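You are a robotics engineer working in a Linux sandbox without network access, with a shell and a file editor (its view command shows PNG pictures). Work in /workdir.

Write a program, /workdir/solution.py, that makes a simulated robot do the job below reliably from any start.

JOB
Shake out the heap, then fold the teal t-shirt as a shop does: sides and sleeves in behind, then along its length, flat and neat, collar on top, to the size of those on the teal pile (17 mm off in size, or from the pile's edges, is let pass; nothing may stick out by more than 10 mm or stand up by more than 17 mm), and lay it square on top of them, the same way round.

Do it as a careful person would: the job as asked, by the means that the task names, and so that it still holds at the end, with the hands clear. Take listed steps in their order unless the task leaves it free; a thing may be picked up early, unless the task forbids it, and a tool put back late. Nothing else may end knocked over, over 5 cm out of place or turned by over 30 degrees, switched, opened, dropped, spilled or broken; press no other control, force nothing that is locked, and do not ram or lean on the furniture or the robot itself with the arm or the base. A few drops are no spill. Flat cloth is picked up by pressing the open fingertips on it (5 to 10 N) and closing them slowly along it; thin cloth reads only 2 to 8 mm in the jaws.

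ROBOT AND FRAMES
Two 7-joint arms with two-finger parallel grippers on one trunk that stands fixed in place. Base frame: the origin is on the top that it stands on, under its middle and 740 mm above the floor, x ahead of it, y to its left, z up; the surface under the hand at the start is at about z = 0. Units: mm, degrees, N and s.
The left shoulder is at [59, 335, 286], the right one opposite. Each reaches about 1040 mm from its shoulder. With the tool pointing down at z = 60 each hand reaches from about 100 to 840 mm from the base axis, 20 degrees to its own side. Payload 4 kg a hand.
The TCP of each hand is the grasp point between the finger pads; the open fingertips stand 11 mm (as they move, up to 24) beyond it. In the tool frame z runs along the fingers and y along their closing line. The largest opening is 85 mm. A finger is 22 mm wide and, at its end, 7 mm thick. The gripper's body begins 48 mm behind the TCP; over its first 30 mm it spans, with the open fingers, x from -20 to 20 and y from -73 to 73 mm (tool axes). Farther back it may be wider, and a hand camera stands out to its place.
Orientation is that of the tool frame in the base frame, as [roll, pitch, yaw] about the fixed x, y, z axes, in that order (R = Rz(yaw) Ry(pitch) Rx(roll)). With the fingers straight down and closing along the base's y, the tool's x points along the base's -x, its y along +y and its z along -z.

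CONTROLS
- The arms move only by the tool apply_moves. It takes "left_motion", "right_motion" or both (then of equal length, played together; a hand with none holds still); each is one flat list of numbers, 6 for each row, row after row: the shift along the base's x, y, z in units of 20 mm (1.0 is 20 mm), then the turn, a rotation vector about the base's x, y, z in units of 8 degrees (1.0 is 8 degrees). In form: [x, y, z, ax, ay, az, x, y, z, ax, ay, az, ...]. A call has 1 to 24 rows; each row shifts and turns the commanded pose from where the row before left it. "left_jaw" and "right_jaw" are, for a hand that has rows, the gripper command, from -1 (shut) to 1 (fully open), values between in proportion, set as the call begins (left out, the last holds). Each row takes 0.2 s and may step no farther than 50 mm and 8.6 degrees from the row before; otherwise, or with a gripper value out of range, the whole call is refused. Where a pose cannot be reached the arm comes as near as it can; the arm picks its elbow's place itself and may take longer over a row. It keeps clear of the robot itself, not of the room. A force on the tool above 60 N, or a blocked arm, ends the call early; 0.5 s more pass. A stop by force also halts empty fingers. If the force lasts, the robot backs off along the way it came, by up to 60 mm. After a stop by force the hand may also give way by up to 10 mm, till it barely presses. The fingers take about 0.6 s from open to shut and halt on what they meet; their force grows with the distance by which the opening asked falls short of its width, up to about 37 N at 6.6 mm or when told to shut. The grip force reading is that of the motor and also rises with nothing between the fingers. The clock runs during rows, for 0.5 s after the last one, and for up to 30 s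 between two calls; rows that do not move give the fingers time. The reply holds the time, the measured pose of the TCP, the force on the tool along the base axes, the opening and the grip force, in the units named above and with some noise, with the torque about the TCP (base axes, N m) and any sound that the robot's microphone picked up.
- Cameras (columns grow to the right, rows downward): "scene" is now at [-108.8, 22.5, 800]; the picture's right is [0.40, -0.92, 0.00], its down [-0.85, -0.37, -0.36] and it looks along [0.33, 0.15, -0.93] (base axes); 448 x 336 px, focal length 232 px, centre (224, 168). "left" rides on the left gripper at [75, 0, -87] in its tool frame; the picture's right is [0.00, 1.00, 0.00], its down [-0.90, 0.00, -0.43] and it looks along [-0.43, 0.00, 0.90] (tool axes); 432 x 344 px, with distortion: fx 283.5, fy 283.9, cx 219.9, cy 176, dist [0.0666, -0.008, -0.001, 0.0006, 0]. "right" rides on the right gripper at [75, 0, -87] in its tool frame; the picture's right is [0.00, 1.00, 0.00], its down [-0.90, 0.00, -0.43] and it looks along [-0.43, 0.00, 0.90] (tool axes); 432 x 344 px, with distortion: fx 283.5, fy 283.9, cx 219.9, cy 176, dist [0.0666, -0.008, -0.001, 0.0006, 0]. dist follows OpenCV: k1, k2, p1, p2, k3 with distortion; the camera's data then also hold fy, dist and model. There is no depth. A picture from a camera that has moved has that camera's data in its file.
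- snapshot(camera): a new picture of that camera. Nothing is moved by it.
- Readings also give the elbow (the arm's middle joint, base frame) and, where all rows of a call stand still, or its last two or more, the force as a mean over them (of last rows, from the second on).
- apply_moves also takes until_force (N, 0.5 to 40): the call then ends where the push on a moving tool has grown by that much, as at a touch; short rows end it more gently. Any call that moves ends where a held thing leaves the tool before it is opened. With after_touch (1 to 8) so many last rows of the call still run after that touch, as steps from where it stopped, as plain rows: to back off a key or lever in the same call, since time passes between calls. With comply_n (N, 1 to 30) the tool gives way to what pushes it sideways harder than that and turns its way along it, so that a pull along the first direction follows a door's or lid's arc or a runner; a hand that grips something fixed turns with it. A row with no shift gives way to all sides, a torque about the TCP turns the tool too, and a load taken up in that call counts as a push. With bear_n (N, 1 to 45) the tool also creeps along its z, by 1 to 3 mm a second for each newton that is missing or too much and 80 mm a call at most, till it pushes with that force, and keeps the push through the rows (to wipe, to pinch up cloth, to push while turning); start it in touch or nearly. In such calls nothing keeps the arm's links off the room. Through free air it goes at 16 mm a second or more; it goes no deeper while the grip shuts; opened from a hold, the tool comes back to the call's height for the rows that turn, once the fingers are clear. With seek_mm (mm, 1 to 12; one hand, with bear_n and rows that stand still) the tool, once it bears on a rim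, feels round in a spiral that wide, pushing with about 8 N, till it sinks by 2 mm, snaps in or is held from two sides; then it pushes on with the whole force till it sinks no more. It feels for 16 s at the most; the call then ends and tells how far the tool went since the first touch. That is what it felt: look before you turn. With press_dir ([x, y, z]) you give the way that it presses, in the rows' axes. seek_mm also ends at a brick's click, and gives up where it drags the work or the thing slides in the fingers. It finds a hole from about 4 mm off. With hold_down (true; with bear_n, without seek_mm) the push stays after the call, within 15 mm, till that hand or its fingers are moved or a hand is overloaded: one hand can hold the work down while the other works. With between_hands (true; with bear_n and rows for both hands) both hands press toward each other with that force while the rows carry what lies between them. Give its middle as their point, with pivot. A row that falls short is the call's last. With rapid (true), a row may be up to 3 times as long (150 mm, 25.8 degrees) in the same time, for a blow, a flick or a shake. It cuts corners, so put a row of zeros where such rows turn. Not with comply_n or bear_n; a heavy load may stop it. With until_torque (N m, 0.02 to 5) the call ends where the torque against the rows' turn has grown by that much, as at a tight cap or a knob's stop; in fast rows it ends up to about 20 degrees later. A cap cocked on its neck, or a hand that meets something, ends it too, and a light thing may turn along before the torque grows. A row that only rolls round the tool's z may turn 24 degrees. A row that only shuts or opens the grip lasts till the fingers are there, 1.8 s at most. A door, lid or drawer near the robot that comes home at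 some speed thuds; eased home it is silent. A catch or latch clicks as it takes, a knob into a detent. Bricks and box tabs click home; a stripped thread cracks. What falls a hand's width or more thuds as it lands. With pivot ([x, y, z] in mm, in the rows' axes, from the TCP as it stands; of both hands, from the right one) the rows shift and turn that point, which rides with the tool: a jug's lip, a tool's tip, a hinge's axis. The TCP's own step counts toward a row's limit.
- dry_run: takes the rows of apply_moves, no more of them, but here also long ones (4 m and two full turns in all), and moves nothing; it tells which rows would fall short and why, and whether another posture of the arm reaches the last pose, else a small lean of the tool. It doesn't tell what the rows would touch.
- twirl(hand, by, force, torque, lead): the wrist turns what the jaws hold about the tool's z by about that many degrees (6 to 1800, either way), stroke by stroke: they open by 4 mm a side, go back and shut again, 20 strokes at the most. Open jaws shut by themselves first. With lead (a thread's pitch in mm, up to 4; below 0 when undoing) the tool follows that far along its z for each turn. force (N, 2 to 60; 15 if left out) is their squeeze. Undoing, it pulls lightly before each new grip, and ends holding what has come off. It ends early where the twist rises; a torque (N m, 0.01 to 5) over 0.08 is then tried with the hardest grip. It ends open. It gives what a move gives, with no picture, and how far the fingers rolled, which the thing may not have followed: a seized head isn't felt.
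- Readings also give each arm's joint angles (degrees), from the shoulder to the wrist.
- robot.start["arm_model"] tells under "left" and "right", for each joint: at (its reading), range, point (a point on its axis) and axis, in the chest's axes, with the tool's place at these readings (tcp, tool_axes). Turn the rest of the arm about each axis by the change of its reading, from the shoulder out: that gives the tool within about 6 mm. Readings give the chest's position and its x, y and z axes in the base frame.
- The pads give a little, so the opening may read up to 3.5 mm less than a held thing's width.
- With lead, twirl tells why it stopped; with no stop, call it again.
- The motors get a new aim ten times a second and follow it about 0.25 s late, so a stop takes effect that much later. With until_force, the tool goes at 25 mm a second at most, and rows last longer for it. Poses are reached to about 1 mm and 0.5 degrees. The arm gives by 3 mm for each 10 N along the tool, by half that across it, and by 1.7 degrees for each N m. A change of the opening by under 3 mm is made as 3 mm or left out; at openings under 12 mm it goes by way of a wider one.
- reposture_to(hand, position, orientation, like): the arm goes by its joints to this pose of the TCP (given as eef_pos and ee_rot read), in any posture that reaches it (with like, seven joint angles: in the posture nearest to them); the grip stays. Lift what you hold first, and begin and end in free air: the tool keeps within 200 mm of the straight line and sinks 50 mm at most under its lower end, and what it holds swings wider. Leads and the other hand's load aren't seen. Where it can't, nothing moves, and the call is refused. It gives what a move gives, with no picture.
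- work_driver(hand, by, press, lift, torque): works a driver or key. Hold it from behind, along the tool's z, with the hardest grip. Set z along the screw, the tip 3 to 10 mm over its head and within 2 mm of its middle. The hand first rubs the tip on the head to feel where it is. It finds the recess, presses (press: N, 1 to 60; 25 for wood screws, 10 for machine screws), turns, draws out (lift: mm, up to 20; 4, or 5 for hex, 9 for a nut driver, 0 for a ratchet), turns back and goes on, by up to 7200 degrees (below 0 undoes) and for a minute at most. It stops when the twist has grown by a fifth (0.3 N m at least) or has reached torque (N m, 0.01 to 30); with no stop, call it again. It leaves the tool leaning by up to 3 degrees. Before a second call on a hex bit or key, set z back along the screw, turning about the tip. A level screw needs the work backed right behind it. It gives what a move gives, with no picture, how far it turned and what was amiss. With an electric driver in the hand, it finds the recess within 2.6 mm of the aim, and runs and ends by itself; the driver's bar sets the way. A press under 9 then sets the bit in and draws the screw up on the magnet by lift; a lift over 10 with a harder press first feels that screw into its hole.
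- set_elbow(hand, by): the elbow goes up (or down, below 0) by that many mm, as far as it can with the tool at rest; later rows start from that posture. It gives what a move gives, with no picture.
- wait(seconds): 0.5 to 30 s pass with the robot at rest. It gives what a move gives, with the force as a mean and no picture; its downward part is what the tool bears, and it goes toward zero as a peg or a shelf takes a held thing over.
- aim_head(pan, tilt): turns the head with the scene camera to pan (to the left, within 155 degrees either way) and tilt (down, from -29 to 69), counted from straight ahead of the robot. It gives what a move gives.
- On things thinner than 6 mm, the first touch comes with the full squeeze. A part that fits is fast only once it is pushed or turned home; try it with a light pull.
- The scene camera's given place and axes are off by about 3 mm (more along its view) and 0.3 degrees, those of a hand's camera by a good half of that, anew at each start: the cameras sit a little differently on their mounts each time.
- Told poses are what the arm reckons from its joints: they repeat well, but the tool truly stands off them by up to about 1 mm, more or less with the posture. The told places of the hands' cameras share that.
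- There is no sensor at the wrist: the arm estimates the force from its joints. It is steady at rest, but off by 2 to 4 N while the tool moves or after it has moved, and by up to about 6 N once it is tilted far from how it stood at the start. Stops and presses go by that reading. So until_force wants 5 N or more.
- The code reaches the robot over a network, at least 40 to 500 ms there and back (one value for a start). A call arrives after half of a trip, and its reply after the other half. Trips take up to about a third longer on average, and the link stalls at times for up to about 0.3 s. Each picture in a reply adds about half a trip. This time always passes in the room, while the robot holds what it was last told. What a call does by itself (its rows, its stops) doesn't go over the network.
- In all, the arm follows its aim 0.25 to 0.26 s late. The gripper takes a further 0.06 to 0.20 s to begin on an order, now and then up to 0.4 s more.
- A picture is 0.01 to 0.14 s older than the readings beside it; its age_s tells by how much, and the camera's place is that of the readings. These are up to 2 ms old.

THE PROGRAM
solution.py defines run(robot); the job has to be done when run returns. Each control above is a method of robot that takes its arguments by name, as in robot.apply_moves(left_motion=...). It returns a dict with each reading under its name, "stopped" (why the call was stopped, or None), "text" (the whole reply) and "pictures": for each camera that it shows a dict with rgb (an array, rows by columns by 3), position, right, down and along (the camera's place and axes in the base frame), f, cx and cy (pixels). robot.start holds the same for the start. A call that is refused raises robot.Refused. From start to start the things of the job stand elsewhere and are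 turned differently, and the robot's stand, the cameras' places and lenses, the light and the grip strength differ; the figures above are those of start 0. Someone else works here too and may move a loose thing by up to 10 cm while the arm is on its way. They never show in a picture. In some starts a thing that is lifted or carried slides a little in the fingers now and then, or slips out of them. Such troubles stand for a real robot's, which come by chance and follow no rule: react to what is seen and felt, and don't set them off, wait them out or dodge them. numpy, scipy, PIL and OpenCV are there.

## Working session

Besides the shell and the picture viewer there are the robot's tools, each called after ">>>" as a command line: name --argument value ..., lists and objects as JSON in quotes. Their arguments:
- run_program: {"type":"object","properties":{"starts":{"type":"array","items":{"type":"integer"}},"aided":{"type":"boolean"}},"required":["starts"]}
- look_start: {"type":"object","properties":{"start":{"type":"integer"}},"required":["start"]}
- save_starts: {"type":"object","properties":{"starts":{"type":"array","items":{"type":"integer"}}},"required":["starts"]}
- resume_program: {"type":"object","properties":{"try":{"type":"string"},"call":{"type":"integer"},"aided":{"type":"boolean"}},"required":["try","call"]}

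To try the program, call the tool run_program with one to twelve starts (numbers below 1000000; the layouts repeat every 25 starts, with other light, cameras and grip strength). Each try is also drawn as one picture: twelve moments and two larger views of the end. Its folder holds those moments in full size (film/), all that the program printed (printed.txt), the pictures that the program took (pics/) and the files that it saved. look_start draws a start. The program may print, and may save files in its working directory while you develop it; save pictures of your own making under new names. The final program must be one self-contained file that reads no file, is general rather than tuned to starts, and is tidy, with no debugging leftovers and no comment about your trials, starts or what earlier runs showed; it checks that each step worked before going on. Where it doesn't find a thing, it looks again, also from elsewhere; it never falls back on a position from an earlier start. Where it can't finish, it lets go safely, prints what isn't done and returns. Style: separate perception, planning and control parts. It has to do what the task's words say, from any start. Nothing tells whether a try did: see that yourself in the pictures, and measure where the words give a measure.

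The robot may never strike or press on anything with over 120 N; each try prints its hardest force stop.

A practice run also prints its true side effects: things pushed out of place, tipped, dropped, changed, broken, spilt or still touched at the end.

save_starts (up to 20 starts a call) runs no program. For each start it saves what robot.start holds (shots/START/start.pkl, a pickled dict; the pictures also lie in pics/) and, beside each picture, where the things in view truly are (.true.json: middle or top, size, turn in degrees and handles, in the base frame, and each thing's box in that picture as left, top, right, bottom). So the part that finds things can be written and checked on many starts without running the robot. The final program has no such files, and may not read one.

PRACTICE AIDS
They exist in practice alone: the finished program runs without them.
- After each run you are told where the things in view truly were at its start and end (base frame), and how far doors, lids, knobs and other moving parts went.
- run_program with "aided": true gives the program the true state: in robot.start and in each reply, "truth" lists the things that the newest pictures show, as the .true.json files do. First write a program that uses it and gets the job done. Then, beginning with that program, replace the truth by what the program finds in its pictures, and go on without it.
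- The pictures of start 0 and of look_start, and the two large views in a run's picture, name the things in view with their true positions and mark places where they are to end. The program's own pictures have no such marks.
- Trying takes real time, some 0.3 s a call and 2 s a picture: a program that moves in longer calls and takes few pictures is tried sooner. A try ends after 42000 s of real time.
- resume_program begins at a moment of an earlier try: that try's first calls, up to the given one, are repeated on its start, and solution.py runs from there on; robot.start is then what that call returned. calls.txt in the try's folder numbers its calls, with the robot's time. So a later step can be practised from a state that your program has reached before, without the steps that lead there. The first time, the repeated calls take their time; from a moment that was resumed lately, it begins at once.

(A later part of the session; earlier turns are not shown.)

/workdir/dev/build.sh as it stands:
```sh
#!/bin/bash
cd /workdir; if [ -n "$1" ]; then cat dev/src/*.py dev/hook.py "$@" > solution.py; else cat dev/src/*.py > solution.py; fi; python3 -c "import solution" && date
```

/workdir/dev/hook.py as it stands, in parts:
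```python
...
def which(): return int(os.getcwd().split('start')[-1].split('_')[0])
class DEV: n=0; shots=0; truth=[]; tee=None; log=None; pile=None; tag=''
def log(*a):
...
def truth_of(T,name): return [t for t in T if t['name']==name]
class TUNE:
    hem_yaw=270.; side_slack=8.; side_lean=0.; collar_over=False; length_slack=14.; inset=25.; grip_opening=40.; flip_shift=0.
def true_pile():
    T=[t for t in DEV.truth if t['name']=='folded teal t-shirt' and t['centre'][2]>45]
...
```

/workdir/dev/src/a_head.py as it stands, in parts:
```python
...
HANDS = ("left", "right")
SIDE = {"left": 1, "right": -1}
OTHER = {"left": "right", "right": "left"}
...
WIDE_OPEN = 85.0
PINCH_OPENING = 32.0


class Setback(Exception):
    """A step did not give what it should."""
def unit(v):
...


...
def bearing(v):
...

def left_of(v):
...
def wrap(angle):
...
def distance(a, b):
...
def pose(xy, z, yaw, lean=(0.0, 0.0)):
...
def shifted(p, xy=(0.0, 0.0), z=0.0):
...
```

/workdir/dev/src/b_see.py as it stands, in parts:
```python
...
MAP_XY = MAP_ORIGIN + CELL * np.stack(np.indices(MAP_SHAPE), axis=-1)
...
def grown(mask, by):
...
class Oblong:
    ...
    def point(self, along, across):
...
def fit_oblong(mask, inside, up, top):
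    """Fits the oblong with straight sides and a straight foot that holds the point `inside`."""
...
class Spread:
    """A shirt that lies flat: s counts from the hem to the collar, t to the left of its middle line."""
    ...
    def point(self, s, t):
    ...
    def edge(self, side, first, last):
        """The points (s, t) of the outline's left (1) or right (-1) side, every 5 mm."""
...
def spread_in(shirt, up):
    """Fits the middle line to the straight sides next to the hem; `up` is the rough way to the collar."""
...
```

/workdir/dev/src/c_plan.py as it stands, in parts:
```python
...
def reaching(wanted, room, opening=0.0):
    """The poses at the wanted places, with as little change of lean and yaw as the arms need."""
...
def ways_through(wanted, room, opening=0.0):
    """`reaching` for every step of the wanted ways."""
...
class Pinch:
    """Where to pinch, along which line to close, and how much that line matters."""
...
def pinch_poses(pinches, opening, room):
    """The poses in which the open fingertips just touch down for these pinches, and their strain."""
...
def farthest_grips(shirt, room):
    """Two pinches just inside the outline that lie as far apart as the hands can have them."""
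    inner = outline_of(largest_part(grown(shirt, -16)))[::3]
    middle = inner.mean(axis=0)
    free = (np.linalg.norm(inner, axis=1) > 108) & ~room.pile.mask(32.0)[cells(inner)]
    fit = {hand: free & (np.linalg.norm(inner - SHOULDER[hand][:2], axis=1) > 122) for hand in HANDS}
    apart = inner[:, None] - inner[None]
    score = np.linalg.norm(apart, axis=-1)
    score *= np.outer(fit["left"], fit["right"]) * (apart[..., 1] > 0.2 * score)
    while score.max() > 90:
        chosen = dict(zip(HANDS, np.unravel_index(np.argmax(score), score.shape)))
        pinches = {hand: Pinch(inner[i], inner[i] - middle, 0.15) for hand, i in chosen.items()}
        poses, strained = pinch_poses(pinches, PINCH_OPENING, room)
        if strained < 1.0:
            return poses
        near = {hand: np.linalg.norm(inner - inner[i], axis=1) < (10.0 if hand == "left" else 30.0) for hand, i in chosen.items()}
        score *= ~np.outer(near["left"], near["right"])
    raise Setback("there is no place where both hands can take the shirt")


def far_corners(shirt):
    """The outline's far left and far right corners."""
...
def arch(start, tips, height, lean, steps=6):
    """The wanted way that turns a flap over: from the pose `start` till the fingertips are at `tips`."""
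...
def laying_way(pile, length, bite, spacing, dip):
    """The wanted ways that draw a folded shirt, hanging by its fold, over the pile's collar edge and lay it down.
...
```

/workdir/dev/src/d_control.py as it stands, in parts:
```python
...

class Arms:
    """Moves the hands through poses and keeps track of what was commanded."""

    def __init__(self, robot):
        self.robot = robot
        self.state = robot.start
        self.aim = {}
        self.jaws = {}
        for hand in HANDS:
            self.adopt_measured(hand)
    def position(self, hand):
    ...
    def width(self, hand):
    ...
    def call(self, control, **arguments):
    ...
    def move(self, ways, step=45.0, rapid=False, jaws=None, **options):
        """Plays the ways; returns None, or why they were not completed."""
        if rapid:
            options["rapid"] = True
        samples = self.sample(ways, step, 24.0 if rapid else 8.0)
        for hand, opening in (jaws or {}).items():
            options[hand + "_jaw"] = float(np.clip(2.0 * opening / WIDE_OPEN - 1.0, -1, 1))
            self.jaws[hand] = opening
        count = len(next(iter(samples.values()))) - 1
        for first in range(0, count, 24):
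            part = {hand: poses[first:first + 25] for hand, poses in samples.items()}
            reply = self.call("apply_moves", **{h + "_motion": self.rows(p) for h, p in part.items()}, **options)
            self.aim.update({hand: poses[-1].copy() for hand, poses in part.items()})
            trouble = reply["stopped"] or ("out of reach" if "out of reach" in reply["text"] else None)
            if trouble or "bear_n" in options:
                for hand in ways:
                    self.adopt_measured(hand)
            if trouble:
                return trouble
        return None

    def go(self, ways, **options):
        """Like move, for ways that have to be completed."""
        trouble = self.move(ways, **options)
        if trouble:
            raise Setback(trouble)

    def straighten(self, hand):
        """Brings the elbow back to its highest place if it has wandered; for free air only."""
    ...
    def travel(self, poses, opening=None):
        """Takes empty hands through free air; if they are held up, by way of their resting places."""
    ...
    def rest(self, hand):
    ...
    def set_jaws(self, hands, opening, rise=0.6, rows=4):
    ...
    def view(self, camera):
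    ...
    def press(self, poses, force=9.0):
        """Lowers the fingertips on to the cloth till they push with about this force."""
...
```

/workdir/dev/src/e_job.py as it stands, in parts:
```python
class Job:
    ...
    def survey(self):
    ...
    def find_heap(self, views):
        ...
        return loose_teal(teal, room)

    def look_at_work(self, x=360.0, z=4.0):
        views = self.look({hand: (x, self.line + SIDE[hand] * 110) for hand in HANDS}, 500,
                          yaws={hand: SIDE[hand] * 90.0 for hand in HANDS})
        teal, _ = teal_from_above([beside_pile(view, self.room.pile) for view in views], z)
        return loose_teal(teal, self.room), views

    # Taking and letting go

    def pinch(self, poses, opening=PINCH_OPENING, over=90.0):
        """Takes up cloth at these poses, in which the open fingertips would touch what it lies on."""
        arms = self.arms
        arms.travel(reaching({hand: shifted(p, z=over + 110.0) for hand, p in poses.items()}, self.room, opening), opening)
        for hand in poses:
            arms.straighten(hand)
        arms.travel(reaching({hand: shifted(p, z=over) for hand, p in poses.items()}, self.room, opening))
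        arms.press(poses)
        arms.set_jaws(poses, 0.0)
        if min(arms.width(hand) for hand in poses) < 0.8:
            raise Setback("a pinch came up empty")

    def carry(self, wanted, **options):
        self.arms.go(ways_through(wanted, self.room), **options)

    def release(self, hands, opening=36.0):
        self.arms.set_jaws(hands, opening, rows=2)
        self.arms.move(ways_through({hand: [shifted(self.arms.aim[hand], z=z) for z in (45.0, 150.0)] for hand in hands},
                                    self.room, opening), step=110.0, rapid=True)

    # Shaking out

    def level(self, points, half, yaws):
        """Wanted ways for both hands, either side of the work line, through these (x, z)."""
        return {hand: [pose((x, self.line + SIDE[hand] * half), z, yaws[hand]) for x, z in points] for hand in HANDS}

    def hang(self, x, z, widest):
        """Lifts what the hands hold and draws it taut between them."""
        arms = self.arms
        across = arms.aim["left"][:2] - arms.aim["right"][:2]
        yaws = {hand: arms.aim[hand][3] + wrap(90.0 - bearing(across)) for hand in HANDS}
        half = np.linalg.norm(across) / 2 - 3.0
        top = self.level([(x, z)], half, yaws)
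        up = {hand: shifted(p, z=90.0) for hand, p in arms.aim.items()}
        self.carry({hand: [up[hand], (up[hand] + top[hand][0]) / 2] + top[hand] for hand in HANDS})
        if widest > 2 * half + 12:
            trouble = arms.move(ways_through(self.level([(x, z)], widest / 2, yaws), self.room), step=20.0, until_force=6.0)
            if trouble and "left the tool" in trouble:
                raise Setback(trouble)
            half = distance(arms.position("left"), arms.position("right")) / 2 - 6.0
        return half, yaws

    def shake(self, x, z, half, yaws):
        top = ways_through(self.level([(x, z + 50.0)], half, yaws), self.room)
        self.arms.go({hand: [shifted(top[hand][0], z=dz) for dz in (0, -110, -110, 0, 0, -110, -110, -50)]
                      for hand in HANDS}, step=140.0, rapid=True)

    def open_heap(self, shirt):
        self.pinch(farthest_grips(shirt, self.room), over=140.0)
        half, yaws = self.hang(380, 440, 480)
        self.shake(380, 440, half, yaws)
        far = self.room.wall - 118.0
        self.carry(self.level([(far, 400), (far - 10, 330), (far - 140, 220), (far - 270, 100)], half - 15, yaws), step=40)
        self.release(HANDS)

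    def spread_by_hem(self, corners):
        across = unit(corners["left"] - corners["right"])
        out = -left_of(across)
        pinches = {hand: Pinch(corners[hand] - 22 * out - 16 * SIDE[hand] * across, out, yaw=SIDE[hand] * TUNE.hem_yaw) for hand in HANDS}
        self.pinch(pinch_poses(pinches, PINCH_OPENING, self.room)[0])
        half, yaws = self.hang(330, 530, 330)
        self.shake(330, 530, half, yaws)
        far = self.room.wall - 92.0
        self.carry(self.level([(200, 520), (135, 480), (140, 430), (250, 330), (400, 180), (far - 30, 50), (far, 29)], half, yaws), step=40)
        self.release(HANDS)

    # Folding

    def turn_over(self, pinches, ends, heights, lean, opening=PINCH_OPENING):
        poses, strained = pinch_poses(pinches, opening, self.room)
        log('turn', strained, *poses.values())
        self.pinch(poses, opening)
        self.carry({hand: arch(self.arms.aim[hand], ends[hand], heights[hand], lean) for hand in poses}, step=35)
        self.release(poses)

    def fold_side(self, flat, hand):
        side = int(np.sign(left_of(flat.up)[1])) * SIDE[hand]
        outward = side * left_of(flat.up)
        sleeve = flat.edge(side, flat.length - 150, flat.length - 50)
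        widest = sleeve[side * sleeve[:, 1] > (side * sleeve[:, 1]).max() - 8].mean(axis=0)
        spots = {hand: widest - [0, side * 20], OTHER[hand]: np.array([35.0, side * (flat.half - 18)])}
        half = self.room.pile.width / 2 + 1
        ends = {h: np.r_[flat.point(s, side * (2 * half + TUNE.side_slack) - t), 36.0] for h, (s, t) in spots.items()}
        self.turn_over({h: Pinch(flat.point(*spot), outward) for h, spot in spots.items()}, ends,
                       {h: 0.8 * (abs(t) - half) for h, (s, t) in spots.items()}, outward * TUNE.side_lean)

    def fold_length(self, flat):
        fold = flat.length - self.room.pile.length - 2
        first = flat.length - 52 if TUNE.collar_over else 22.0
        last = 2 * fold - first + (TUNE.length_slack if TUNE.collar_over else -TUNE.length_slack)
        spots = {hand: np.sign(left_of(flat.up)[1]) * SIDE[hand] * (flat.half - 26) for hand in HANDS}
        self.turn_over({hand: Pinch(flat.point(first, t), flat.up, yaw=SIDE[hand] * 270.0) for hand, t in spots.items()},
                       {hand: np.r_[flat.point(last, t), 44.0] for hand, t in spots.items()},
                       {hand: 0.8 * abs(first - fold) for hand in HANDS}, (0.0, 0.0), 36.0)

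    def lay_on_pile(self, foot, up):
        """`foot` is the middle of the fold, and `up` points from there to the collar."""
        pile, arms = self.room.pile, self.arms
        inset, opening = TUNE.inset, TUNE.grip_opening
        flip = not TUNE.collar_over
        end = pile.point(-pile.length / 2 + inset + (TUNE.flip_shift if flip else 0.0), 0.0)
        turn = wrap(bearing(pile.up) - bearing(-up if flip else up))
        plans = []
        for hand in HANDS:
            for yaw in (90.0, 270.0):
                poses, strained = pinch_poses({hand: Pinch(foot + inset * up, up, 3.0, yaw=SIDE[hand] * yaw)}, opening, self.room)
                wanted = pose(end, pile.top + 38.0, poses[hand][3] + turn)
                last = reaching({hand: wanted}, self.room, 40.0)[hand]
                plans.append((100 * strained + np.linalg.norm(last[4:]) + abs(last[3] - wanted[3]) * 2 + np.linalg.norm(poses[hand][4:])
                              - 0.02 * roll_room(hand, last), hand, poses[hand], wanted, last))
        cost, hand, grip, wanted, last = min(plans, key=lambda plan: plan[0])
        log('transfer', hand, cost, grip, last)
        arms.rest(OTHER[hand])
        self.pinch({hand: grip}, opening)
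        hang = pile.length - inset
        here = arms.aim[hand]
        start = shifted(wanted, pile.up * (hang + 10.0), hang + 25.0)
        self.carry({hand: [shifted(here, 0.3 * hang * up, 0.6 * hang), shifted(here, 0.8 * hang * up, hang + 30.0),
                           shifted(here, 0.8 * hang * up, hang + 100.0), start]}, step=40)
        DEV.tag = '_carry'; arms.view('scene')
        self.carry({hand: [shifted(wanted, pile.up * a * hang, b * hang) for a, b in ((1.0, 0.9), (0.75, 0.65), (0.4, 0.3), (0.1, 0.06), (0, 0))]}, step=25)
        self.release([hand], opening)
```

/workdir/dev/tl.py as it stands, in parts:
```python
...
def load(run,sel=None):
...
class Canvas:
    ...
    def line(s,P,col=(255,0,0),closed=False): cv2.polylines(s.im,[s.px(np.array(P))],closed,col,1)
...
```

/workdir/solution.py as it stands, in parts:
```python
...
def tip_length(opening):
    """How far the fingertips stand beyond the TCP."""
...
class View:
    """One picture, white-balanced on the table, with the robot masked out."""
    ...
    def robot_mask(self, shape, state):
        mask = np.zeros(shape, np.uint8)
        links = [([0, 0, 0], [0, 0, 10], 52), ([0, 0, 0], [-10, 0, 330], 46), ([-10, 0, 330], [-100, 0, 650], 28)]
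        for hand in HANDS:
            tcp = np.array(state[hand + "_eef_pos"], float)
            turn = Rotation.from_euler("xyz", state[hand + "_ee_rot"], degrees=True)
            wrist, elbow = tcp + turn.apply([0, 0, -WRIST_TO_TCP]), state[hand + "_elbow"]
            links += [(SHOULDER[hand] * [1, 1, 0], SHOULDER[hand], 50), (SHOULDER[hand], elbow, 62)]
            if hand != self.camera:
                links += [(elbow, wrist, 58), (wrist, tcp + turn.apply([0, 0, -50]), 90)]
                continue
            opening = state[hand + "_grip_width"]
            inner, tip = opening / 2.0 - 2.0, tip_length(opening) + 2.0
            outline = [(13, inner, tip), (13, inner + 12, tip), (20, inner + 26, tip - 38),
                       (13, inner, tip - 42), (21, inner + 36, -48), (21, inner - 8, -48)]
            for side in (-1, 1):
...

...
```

```bash
cd /workdir; cat dev/v1.py dev/v2.py dev/show.py; cat dev/tl.py
```

```text
exec(open('/workdir/dev/tl.py').read())
import re
def strip(run,tags=('_lay2','_side1','_side2','_fold'),mm=2.0):
    vs=load(run); L=open(f'/workdir/runs/{run}/log.txt').read()
    line=float(re.search(r'line (\S+)',L).group(1)); out=[]
    for t in tags:
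        w=[v for v in vs if v.name.endswith(t)]
        if not w: out.append(np.zeros((10,10,3),np.uint8)); continue
        out.append(Canvas(w,(365,line),270,250,mm,8,run[4:]+t).im)
    return out
if __name__=='__main__':
    ims=[]
    for r in sys.argv[1:]: ims+=strip(r)
    sheet(ims,8 if len(sys.argv)>4 else 4)
exec(open('/workdir/dev/tl.py').read())
import re
def room_of(run):
    L=open(f'/workdir/runs/{run}/log.txt').read(); line=float(re.search(r'line (\S+)',L).group(1))
    m=re.search(r'pile \[(.*?), (.*?)\] (\S+) (\S+) (\S+) (\S+)',L); g=[float(x) for x in m.groups()]
    return Room(648,None,Oblong(np.array(g[:2]),heading(g[2]),g[3],g[4],g[5])),line,L
import sys,glob,pickle,numpy as np
from PIL import Image,ImageDraw
# usage: show.py scale cols dir:sel dir:sel ...
sc=float(sys.argv[1]); c=int(sys.argv[2]); ims=[]
for a in sys.argv[3:]:
    d,_,sel=a.partition(':'); fs=sorted(glob.glob('/workdir/runs/'+d+'/snap_*.pkl'))
    if sel: fs=[fs[int(i)] for i in sel.split(',') if int(i)<len(fs)]
    for f in fs:
        a=pickle.load(open(f,'rb'))['pic']['rgb']; a=np.clip(a*(200/np.percentile(a,97)),0,255).astype(np.uint8)
        m=Image.fromarray(a); m=m.resize((int(m.width*sc),int(m.height*sc)),Image.LANCZOS)
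        ImageDraw.Draw(m).text((4,4),d+' '+f.split('/')[-1][5:-4],fill=(255,0,0)); ims.append(m)
w,h=int(440*sc),int(344*sc); c=min(c,len(ims))
W=Image.new('RGB',(w*c,h*((len(ims)+c-1)//c)))
for i,m in enumerate(ims): W.paste(m,(w*(i%c),h*(i//c)))
W.save('/tmp/m.png')
import sys,glob,pickle,json,time
src=''.join(open(f).read() for f in sorted(glob.glob('/workdir/dev/src/*.py')))
exec(compile(src,'src','exec'))
from PIL import Image,ImageDraw
np.set_printoptions(precision=1,suppress=True,linewidth=160)
def load(run,sel=None):
    fs=sorted(glob.glob(f'/workdir/runs/{run}/snap_*.pkl'))
    if sel is not None: fs=[fs[i] for i in sel]
    out=[]
    for f in fs:
        D=pickle.load(open(f,'rb')); v=View(D['pic'],D.get('cam') or f.split('_')[-1][:-4],D['state']); v.truth=D['truth']; v.state=D['state']; v.name=f.split('/')[-1][5:-4]; out.append(v)
    return out
def sheet(ims,c,path='/tmp/m.png'):
    ims=[Image.fromarray(i) if isinstance(i,np.ndarray) else i for i in ims]
    w=max(i.width for i in ims); h=max(i.height for i in ims); c=min(c,len(ims))
    W=Image.new('RGB',(w*c,h*((len(ims)+c-1)//c)))
    for i,m in enumerate(ims): W.paste(m,(w*(i%c),h*(i//c)))
    W.save(path)
class Canvas:
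    def __init__(s,views,c,hx,hy,mm=1.5,z=2,label=''):
        s.c=np.array(c[:2],float); s.h=np.array([hx,hy]); s.mm=mm
        X,Y=np.meshgrid(np.arange(c[0]+hx,c[0]-hx,-mm),np.arange(c[1]+hy,c[1]-hy,-mm),indexing='ij')
        best=np.full(X.shape,np.inf); im=np.zeros(X.shape+(3,),np.float32)
        for v in views:
            px=v.project(np.dstack([X,Y,np.full(X.shape,z)])).astype(np.float32)
            seen=cv2.remap((~v.hidden).astype(np.float32),px,None,cv2.INTER_LINEAR)>.99
            off=np.hypot(X-v.place[0],Y-v.place[1])/(v.place[2]-z); b=seen&(off<best); best[b]=off[b]
            im[b]=cv2.remap(v.rgb.astype(np.float32),px,None,cv2.INTER_CUBIC)[b]
        s.im=np.clip(im*215,0,255).astype(np.uint8); cv2.putText(s.im,label,(3,12),0,.4,(255,0,0),1)
    def px(s,p): q=(s.c+s.h-np.asarray(p)[...,:2])/s.mm; return np.round(q[...,::-1]).astype(np.int32)
    def line(s,P,col=(255,0,0),closed=False): cv2.polylines(s.im,[s.px(np.array(P))],closed,col,1)
    def dot(s,p,col=(255,255,0),r=2): cv2.circle(s.im,tuple(int(v) for v in s.px(p)),r,col,-1)
    def box(s,o,col=(255,0,0)): s.line([o.point(a*o.length/2,b*o.width/2) for a,b in((1,1),(-1,1),(-1,-1),(1,-1))],col,True)
def stereo(views,c,hx,hy,z0=-4,z1=60,mm=1.5,win=4.0,dz=1.0):
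    X,Y=np.meshgrid(np.arange(c[0]+hx,c[0]-hx,-mm),np.arange(c[1]+hy,c[1]-hy,-mm),indexing='ij')
    zs=np.arange(z0,z1,dz); G=[]
    for v in views:
        g=np.log(v.rgb[...,1:].mean(axis=2)+0.03).astype(np.float32); G.append(g)
    S=[]
    for z in zs:
        W=[];M=[]
        for v,g in zip(views,G):
            px=v.project(np.dstack([X,Y,np.full(X.shape,z)])).astype(np.float32)
            w=cv2.remap(g,px,None,cv2.INTER_LINEAR,borderMode=cv2.BORDER_REPLICATE)
            w=cv2.GaussianBlur(w,(0,0),0.7)-cv2.GaussianBlur(w,(0,0),3.0)
            W.append(w/np.sqrt(cv2.GaussianBlur(w*w,(0,0),3.0)+1e-5)); M.append(cv2.remap((~v.hidden).astype(np.float32),px,None,cv2.INTER_LINEAR))
        num=sum(W[i]*W[j]*M[i]*M[j] for i in range(len(W)) for j in range(i)); den=sum(M[i]*M[j] for i in range(len(W)) for j in range(i))
        S.append(cv2.GaussianBlur(num/np.maximum(den,1),(0,0),win))
    S=np.array(S); S=ndimage.gaussian_filter1d(S,0.8,axis=0)
    return zs[S.argmax(0)],S.max(0)
def colour(h,q,lo=0,hi=45,thr=0.15):
    im=cv2.applyColorMap(np.clip((h-lo)/(hi-lo)*255,0,255).astype(np.uint8),cv2.COLORMAP_TURBO)[...,::-1].copy(); im[q<thr]=128; return im
```

```bash
cd /workdir; grep -h "  ! " runs/010_start*/log.txt runs/009_start*/log.txt | sed -e 's/.*  ! //' | cut -c1-330 | sed -e 's/[0-9]\+/N/g' | sort | uniq -c | sort -rn | head -14; grep -h -B1 -A1 "out of reach" runs/010_start*/log.txt | cut -c1-330 | head -12
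```

```text
      8 ["stopped in row N (right hand): the force on the tool changed by as much as was asked; the commanded pose now lies on the row's line, as far along as the tool got"]
      8 ["stopped in row N (left hand): the force on the tool changed by as much as was asked; the commanded pose now lies on the row's line, as far along as the tool got"]
      3 ['stopped in row N (left hand): the held thing left the tool; the commanded pose is now the measured one']
      2 ['right hand out of reach, approached as far as the arm can: row N (row N: the arm would meet the other arm; short by N.N mm and N.N degrees)']
      1 ['right hand out of reach, approached as far as the arm can: row N (row N: joint N at its end (N is at the shoulder); short by N.N mm and N.N degrees)']
      1 ['left hand out of reach, approached as far as the arm can: row N (row N: the arm would meet the other arm; short by N.N mm and N.N degrees)']
      1 ['left hand out of reach, approached as far as the arm can: row N (row N: joint N at its end (N is at the shoulder); short by N.N mm and N.N degrees)']
      1 ["right hand out of reach, approached as far as the arm can: row N (row N: the arm would meet the robot's body; short by N.N mm and N.N degrees)"]
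[127] t=296.9 r=75 L[340, 520, 380] F[-2, -1, 0] w85.2 q[-31, 2, 14] | R[178, 262, 92] F[-1, 1, 5] w45.2 q[74, -7, 24]
[128] t=297.8 r=21 L[340, 520, 380] F[-2, -1, 0] w85.2 q[-31, 2, 14] | R[178, 261, 93] F[-1, 1, 3] w44.9 q[74, -7, 24]   ! ['right hand out of reach, approached as far as the arm can: row 1 (row 1: the arm would meet the other arm; short by 41.0 mm and 0.0 degrees)']
[129] t=298.7 r=21 L[340, 520, 380] F[-2, -1, 1] w85.2 q[-31, 2, 14] | R[179, 261, 93] F[-1, 1, 3] w44.9 q[74, -7, 24]   ! ['right hand out of reach, approached as far as the arm can: row 1 (row 1: the arm would meet the other arm; short by 63.0 mm and 0.0 degrees)']
[130] t=301.3 r=61 L[241, 334, 298] F[-3, -1, 0] w85.2 q[2, 19, 78] | R[180, 261, 93] F[-1, 1, 3] w44.9 q[74, -7, 24]   ! ['left hand out of reach, approached as far as the arm can: row 5 (row 5: the arm would meet the other arm; short by 7.0 mm and 3.0 degrees)']
[131] t=303.5 r=49 L[340, 521, 380] F[-1, -2, 0] w85.2 q[-13, 22, 15] | R[180, 261, 93] F[-1, 1, 3] w44.9 q[74, -7, 24]
--
[55] t=107.9 r=61 L[330, 269, 529] F[0, -1, -1] w3.8 q[7, 2, -97] | R[331, -20, 530] F[-1, 1, 0] w3.5 q[49, 0, -139]
[56] t=109.9 r=36 L[180, 268, 504] F[1, 0, 1] w3.8 q[16, -6, -112] | R[157, -20, 495] F[-1, 2, 1] w3.5 q[61, -11, -156]   ! ['left hand out of reach, approached as far as the arm can: row 6 (row 6: joint 6 at its end (1 is at the shoulder); short by 25.0 mm and 4.0 degrees)']
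Traceback (most recent call last):
--
    raise Setback(trouble)
<run_path>.Setback: out of reach
```

```bash
cd /workdir; cp -r dev/src dev/src_010; python3 - <<'EOF'
import re
p='dev/src/d_control.py'; s=open(p).read()
s=s.replace('''            trouble = reply["stopped"] or ("out of reach" if "out of reach" in reply["text"] else None)''',
'''            trouble = reply["stopped"] or (OUT_OF_REACH if OUT_OF_REACH in reply["text"] else None)''')
s=s.replace('''class Arms:
''','''OUT_OF_REACH = "out of reach"


class Arms:
''')
s=s.replace('''        """Like move, for ways that have to be completed."""
        trouble = self.move(ways, **options)
        if trouble:
            raise Setback(trouble)
''','''        """Like move, for ways that have to be completed; a pose on the way that is out of reach is passed over."""
        ways = {hand: np.atleast_2d(way) for hand, way in ways.items()}
        while True:
            trouble = self.move(ways, **options)
            if not trouble:
                return
            off = np.max([np.linalg.norm(way[:, :3] - self.position(hand), axis=1) for hand, way in ways.items()], axis=0)
            if trouble == OUT_OF_REACH and off[-1] < 6.0:
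                return
            if trouble != OUT_OF_REACH or off.argmin() == len(off) - 1:
                raise Setback(trouble)
            ways = {hand: way[off.argmin() + 1:] for hand, way in ways.items()}
''')
open(p,'w').write(s)
p='dev/src/c_plan.py'; s=open(p).read()
s=s.replace("grown(shirt, -16)","grown(shirt, -22)").replace("poses, strained = pinch_poses(pinches, PINCH_OPENING, room)","poses, strained = pinch_poses(pinches, HEAP_OPENING, room)")
open(p,'w').write(s)
p='dev/src/a_head.py'; s=open(p).read()
s=s.replace("PINCH_OPENING = 32.0\n","PINCH_OPENING = 32.0\nHEAP_OPENING = 46.0\n")
open(p,'w').write(s)
p='dev/src/e_job.py'; s=open(p).read()
s=s[:s.index("    # Taking and letting go")]+'''    # Taking and letting go

    def pinch(self, poses, opening=PINCH_OPENING, over=90.0, force=9.0):
        """Takes up cloth at these poses, in which the open fingertips would touch what it lies on."""
        arms = self.arms
        arms.travel(reaching({hand: shifted(p, z=over + 110.0) for hand, p in poses.items()}, self.room, opening), opening)
        for hand in poses:
            arms.straighten(hand)
        arms.travel(reaching({hand: shifted(p, z=over) for hand, p in poses.items()}, self.room, opening))
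        arms.press(poses, force)
        arms.set_jaws(poses, 0.0)
        if min(arms.width(hand) for hand in poses) < 0.8:
            raise Setback("a pinch came up empty")

    def carry(self, wanted, **options):
        self.arms.go(ways_through(wanted, self.room), **options)

    def release(self, hands, opening=36.0, away=((0.0, 0.0, 45.0), (0.0, 0.0, 150.0))):
        self.arms.set_jaws(hands, opening, rows=2)
        self.arms.move(ways_through({hand: [shifted(self.arms.aim[hand], step[:2], step[2]) for step in away] for hand in hands},
                                    self.room, opening), step=45.0)

    # Shaking out

    def level(self, points, half, yaws):
        """Wanted ways for both hands, either side of the work line, through these (x, z)."""
        return {hand: [pose((x, self.line + SIDE[hand] * half), z, yaws[hand]) for x, z in points] for hand in HANDS}

    def hang(self, x, z):
        """Lifts what the hands hold and brings it square over the work line."""
        arms = self.arms
        across = arms.aim["left"][:2] - arms.aim["right"][:2]
        yaws = {hand: arms.aim[hand][3] + wrap(90.0 - bearing(across)) for hand in HANDS}
        half = np.linalg.norm(across) / 2 - 2.0
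        top = self.level([(x, z)], half, yaws)
        up = {hand: shifted(p, z=90.0) for hand, p in arms.aim.items()}
        self.carry({hand: [up[hand], (up[hand] + top[hand][0]) / 2] + top[hand] for hand in HANDS})
        return half, yaws

    def draw_taut(self, x, z, yaws):
        arms = self.arms
        trouble = arms.move(ways_through(self.level([(x, z)], 240.0, yaws), self.room), step=20.0, until_force=6.0)
        if trouble and "left the tool" in trouble:
            raise Setback(trouble)
        return distance(arms.position("left"), arms.position("right")) / 2 - 6.0

    def shake(self, x, z, half, yaws):
        top = ways_through(self.level([(x, z + 50.0)], half, yaws), self.room)
        self.arms.go({hand: [shifted(top[hand][0], z=dz) for dz in (0, -110, -110, 0, 0, -110, -110, -50)]
                      for hand in HANDS}, step=140.0, rapid=True)

    def open_heap(self, shirt):
        self.pinch(farthest_grips(shirt, self.room), HEAP_OPENING, over=140.0, force=10.0)
        _, yaws = self.hang(380, 440)
        half = self.draw_taut(380, 440, yaws)
        self.shake(380, 440, half, yaws)
        far = self.room.wall - 118.0
        self.carry(self.level([(far, 400), (far - 10, 330), (far - 140, 220), (far - 270, 100)], half - 15, yaws), step=40)
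        self.release(HANDS, HEAP_OPENING)

    def spread_by_hem(self, corners):
        arms = self.arms
        across = unit(corners["left"] - corners["right"])
        out = -left_of(across)
        pinches = {hand: Pinch(corners[hand] - 22 * out - 16 * SIDE[hand] * across, out, yaw=SIDE[hand] * 270.0) for hand in HANDS}
        self.pinch(pinch_poses(pinches, PINCH_OPENING, self.room)[0])
        half, yaws = self.hang(330, 530)
        self.shake(330, 530, half, yaws)
        far = self.room.wall - 92.0
        way = [(250, 495), (175, 462), (160, 425), (250, 335), (400, 180), (far - 30, 50), (far, 29)]
        if TUNE.hem_press:
            self.carry(self.level(way[:-1] + [(far, 27), (far, 24.5)], half, yaws), step=40)
            self.release(HANDS, 44.0)
        else:
            self.carry(self.level(way, half, yaws), step=40)
            self.release(HANDS)

    # Folding

    def turn_over(self, pinches, tips, heights, lean, opening, sweep):
        poses, strained = pinch_poses(pinches, opening, self.room)
        log('turn', strained, *poses.values(), *tips.values())
        self.pinch(poses, opening)
        self.carry({hand: arch(self.arms.aim[hand], tips[hand], heights[hand], lean) for hand in poses}, step=35)
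        if sweep is None:
            self.release(poses)
        else:
            self.release(poses, 30.0, [np.r_[sweep, 4.0], np.r_[sweep * 1.3, 50.0], np.r_[sweep * 1.3, 150.0]])

    def fold_side(self, flat, hand, crease):
        """Turns the side next to this hand over on the line that lies `crease` from the middle."""
        side = int(np.sign(left_of(flat.up)[1])) * SIDE[hand]
        outward = side * left_of(flat.up)
        inset = TUNE.side_inset
        sleeve = flat.edge(side, flat.length - 150, flat.length - 50)
        widest = sleeve[side * sleeve[:, 1] > (side * sleeve[:, 1]).max() - 8].mean(axis=0)
        body = np.median(flat.edge(side, 25.0, 60.0)[:, 1])
        spots = {hand: widest - [0, side * (inset + 2)], OTHER[hand]: np.array([35.0, body - side * inset])}
        log('spots', *spots.values(), crease)
        slack = 20.0 + TUNE.side_opening / 2
        tips = {h: np.r_[flat.point(s, side * (2 * crease + slack) - t), 16.0] for h, (s, t) in spots.items()}
        self.turn_over({h: Pinch(flat.point(*spot), outward) for h, spot in spots.items()}, tips,
                       {h: 0.8 * (abs(t) - crease - 10.0) for h, (s, t) in spots.items()}, outward * 40.0,
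                       TUNE.side_opening, -45.0 * outward if TUNE.side_sweep else None)

    def fold_length(self, flat):
        fold = flat.length - self.room.pile.length - 9.0
        first = 22.0
        last = 2 * (fold - 16.0) - first
        spots = {hand: np.sign(left_of(flat.up)[1]) * SIDE[hand] * (flat.half - 26) for hand in HANDS}
        self.turn_over({hand: Pinch(flat.point(first, t), flat.up, yaw=SIDE[hand] * 270.0) for hand, t in spots.items()},
                       {hand: np.r_[flat.point(last, t), 20.0] for hand, t in spots.items()},
                       {hand: 0.8 * (last - first) / 2 for hand in HANDS}, (0.0, 0.0), 36.0,
                       55.0 * flat.up if TUNE.length_sweep else None)

    def lay_on_pile(self, folded):
        """Takes the folded shirt, which lies on its front, by the fold and turns it over on to the pile."""
        pile, arms = self.room.pile, self.arms
        inset, opening = TUNE.inset, TUNE.grip_opening
        aside = np.sign(left_of(folded.up)[1]) * 68.0
        pinches = {hand: Pinch(folded.point(inset - folded.length / 2, SIDE[hand] * aside), folded.up, 3.0, yaw=yaw, lean=lean)
                   for hand, yaw, lean in (("left", 270.0, (0.0, 0.0)), ("right", -90.0, (0.0, 15.0)))}
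        grips, strained = pinch_poses(pinches, opening, self.room)
        log('transfer', strained, *grips.values())
        self.pinch(grips, opening)
        laying = laying_way(pile, folded.length, inset + opening / 2 + TUNE.shift, 2 * abs(aside), TUNE.dip)
        ways = {}
        for hand in HANDS:
            lifting = [shifted(arms.aim[hand], along * folded.up, z) for along, z in ((20, 45), (60, 110), (140, 190), (150, 290))]
            ways[hand] = lifting + [shifted((lifting[-1] + laying[hand][0]) / 2, z=20.0), laying[hand][0]]
        self.carry(ways, step=40)
        DEV.tag = '_carry'; arms.view('scene')
        self.carry({hand: way[1:] for hand, way in laying.items()}, step=25)
        DEV.tag = '_laid'; arms.view('scene')
        self.release(HANDS, 34.0, [np.r_[-8.0 * pile.up, 40.0], np.r_[20.0 * pile.up, 100.0], np.r_[60.0 * pile.up, 170.0]])
'''
open(p,'w').write(s)
p='dev/hook.py'; s=open(p).read()
s=re.sub(r"class TUNE:\n.*\n","class TUNE:\n    hem_press=False; side_inset=18.; side_opening=32.; side_sweep=False; length_sweep=False; inset=20.; grip_opening=56.; shift=0.; dip=15.\n",s)
open(p,'w').write(s)
EOF
cat > dev/e10.py <<'EOF'
def main(robot):
    st=which(); k=[0,1,2,3,4,5,6,7,8,9,11,13].index(st)
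    job=Job(robot); arms=job.arms
    TUNE.hem_press=k%2==1
    TUNE.side_opening,TUNE.side_inset=[(32,18),(24,13)][(k//2)%2]
    TUNE.side_sweep=k%3==1; TUNE.length_sweep=(k//3)%2==1
    TUNE.inset,TUNE.grip_opening=[(20,56),(26,44),(12,50)][k//4]; TUNE.dip=[15,45][(k+k//2)%2]
    log('tune',{a:v for a,v in vars(TUNE).items() if a[0]!='_'})
    arms.call('aim_head',pan=0,tilt=69)
    views=job.survey(); room=job.room; p=room.pile
    log('pile',p.middle,bearing(p.up),p.width,p.length,p.top,'wall',room.wall,'line',job.line)
    DEV.tag='_heap'
    job.open_heap(job.find_heap(views))
    DEV.tag='_lay1'
    shirt,views=job.look_at_work()
    c=far_corners(shirt); log('hem',c['left'],c['right'],distance(c['left'],c['right']))
    job.spread_by_hem(c)
    def look(tag,z):
        DEV.tag=tag; shirt,views=job.look_at_work(z=z); f=spread_in(shirt,(-1,0)); log('flat',f.hem,bearing(f.up),f.length,f.half); return f
    flat=look('_lay2',3); W=p.width+3
    job.fold_side(flat,'left',W/2)
    one=look('_side1',5)
    side=int(np.sign(left_of(one.up)[1]))
    # keep the first middle line's direction, shift it so that the unfolded side is where it is seen now
    f2=Spread(flat.hem,flat.up,flat.length,flat.half,one.outline)
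    e1=f2.edge(side,30,flat.length-70); e2=f2.edge(-side,30,220)
    log('edges',e1[::8,1],e2[::8,1])
    slope,at0=np.polyfit(e1[:,0],e1[:,1],1)
    f2=Spread(f2.point(0,at0-side*W/2),unit(f2.up+slope*left_of(f2.up)),flat.length,flat.half,one.outline)
    job.fold_side(f2,'right',W/2)
    strip=look('_side2',8)
    job.fold_length(strip)
    DEV.tag='_fold'; shirt,views=job.look_at_work(z=12)
    o=fit_oblong(shirt,MAP_XY[shirt].mean(axis=0),strip.up,20); log('folded',o.middle,bearing(o.up),o.width,o.length)
    DEV.tag='_foldst'; job.look({h:o.middle+[60,SIDE[h]*90] for h in HANDS},380,yaws={h:SIDE[h]*90. for h in HANDS})
    job.lay_on_pile(o)
    DEV.tag='_end'; arms.rest('right')
    for aside in ((0,0),(110,-70),(110,70),(200,0)): job.look({'left':p.middle+aside},400,towards=p.middle)
    log('truth',[t for t in DEV.truth if 'teal' in t['name']])
    print('done')
EOF
dev/build.sh dev/e10.py
```

```text
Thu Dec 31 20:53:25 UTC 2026
```

```bash
cd /workdir; cat > dev/mock.py <<'EOF'
"""Dry check of solution.py against saved pictures: python3 dev/mock.py RUN"""
import sys,os,glob,pickle,numpy as np,time
sys.path.insert(0,'/workdir'); import solution as S
from scipy.spatial.transform import Rotation as R
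run=sys.argv[1]; st=run.split('start')[1]
snaps=[(f.split('/')[-1][9:-4],pickle.load(open(f,'rb'))) for f in sorted(glob.glob(f'/workdir/runs/{run}/snap_*.pkl'))]
d=f'/tmp/mock_start{st}'; os.makedirs(d,exist_ok=True); os.chdir(d); os.system('rm -f *.txt *.pkl')
class Robot:
    class Refused(Exception): pass
    def __init__(s):
        s.st=dict(snaps[0][1]['state']); s.st.update(text='',stopped=None); s.start=dict(s.st); s.used=set()
    def rep(s,dt=0.5): s.st['time']+=dt; return dict(s.st)
    def apply_moves(s,**k):
        n=0
        for h in S.HANDS:
            m=k.get(h+'_motion')
            if m is None: continue
            m=np.reshape(m,(-1,6)); assert 1<=len(m)<=24; n=len(m); f=3 if k.get('rapid') else 1
            assert np.linalg.norm(m[:,:3],axis=1).max()*20<=50*f+1e-6 and np.linalg.norm(m[:,3:],axis=1).max()*8<=8.6*f,(m,)
            p=np.array(s.st[h+'_eef_pos']); r=R.from_euler('xyz',s.st[h+'_ee_rot'],degrees=True)
            for row in m: p=p+20*row[:3]; r=R.from_rotvec(8*row[3:],degrees=True)*r
            s.st[h+'_eef_pos']=p.tolist(); s.st[h+'_ee_rot']=r.as_euler('xyz',degrees=True).tolist()
            if h+'_jaw' in k: s.st[h+'_grip_width']=max((k[h+'_jaw']+1)*42.5,3.0)
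            tip=p+r.apply([0,0,S.tip_length(s.st[h+'_grip_width'])])
            s.st[h+'_force']=[0,0,max(0,(5-tip[2])*3)]
        return s.rep(0.5+0.2*n)
    def dry_run(s,**k): return {'text':'fine'}
    def reposture_to(s,**k): raise s.Refused()
    def wait(s,seconds): return s.rep(seconds)
    def aim_head(s,**k): return s.rep()
robot=Robot()
def view(self,camera):
    tag=S.DEV.tag
    c=[i for i,(n,D) in enumerate(snaps) if n==camera+tag] or [i for i,(n,D) in enumerate(snaps) if n.endswith(tag)] or [len(snaps)-1]
    i=([i for i in c if i not in robot.used] or c[-1:])[0]; robot.used.add(i); D=snaps[i][1]
    return S.View(D['pic'],D['cam'],D['state'])
S.Arms.view=view
t=time.time(); S.run(robot); print('cpu',round(time.time()-t),'sim',round(robot.st['time']))
print(''.join(l[:230].rstrip()+'\n' for l in open('log.txt') if len(sys.argv)>2 or not l.startswith(('[','   ['))))
EOF
python3 dev/mock.py 010_start2; python3 dev/mock.py 010_start0 | tail -12
```

```text
done
cpu 3 sim 129
tune {'hem_press': False, 'side_inset': 13, 'side_opening': 24, 'side_sweep': False, 'length_sweep': False, 'inset': 20, 'grip_opening': 56, 'shift': 0.0, 'dip': 45}
pile [276.0, 342.2] -3.9651807294445502 183.0 225.0 47.4511928819119 wall 648.0 line 0.0
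hem [456.4, 176.0] [487.4, -117.0] 294.68638233941584
flat [586.1, 1.6] 179.8514709006232 425.46036325561823 157.9696123616209
spots [290.5, -187.9] [35.0, -145.3] 93.0
turn 0.0 [296.1, 190.3, 23.6, 179.9, -0.0, 0.0] [551.5, 147.0, 23.6, -0.1, 0.0, -0.0] [295.7, 32.4, 16.0] [551.3, 74.4, 16.0]
flat [590.0, -18.2] -177.53169134194002 422.9879984345249 121.65382814368314
edges [-93.8, -95.3, -98.1, -96.0, -93.7, -89.8, -89.7, -89.6, -91.5] [143.7, 143.8, 145.9, 149.9, 150.7]
spots [313.0, 167.3] [35.0, 134.6] 93.0
turn 0.0 [554.0, -128.9, 23.6, 1.2, 0.0, 0.0] [276.8, -167.7, 23.6, -178.8, -0.0, -0.0] [274.3, -51.1, 16.0] [552.9, -77.8, 16.0]
flat [598.0, -3.9] 179.710821245872 429.47281681569507 89.00972193415609
turn 0.0 [576.3, 59.2, 22.6, 269.7, -0.0, -0.0] [575.7, -64.8, 23.1, -270.3, 0.0, 3.0] [261.4, 60.8, 20.0] [260.7, -65.2, 20.0]
folded [287.0, -2.8] -179.3343375002558 177.0 205.5
transfer 0.0 [369.0, 63.9, 20.0, 270.7, 0.0, -3.0] [370.5, -66.9, 22.1, -89.3, -0.2, 21.0]
truth [{'name': 'teal t-shirt', 'centre': [233.0, 33.0, 32.0], 'corners': [[294.0, -78.0, 8.0], [337.0, 1.0, 2.0], [151.0, 124.0, 3.0], [127.0, 72.0, 4.0]], 'top_z': 111.0, 'own_corners': [[155.0, 20.0, 1.0], [226.0, 36.0, 1.0], [

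spots [290.2, -179.6] [35.0, -139.7] 92.5
turn 0.0 [305.7, 105.5, 23.0, 178.0, -0.0, 0.0] [559.3, 56.7, 23.0, -2.0, 0.0, -0.0] [300.8, -32.6, 16.0] [557.3, -1.6, 16.0]
flat [591.8, -102.1] -178.7213426863373 426.0993781103404 124.06181721513744
edges [-101.2, -101.8, -100.4, -97.0, -91.6, -88.2, -84.8, -85.4, -84.0] [147.1, 146.5, 147.9, 149.3, 148.7]
spots [337.7, 157.1] [35.0, 140.2] 92.5
turn 0.0 [564.0, -211.7, 24.4, 2.0, 9.0, 0.3] [253.7, -239.5, 24.8, -178.0, -12.0, -0.4] [254.6, -146.2, 16.0] [557.8, -152.6, 16.0]
flat [599.6, -91.5] 177.73939524563073 433.1221875690076 92.52680722158425
turn 0.0 [580.9, -26.0, 23.1, 287.7, 0.9, -2.9] [575.0, -157.1, 22.6, -272.3, 0.0, 0.0] [253.3, -11.2, 20.0] [248.0, -144.2, 20.0]
folded [282.5, -74.9] 178.69423649950295 185.5 210.0
transfer 0.0 [368.9, -11.1, 20.0, 268.7, -0.1, -3.0] [366.0, -141.9, 22.1, -91.3, 0.5, 21.0]
truth [{'name': 'teal t-shirt', 'centre': [160.0, 76.0, 32.0], 'corners': [[251.0, -13.0, 8.0], [269.0, 75.0, 2.0], [55.0, 138.0, 3.0], [47.0, 81.0, 4.0]], 'top_z': 111.0, 'own_corners': [[89.0, 40.0, 1.0], [152.0, 76.0, 1.0], [24
```

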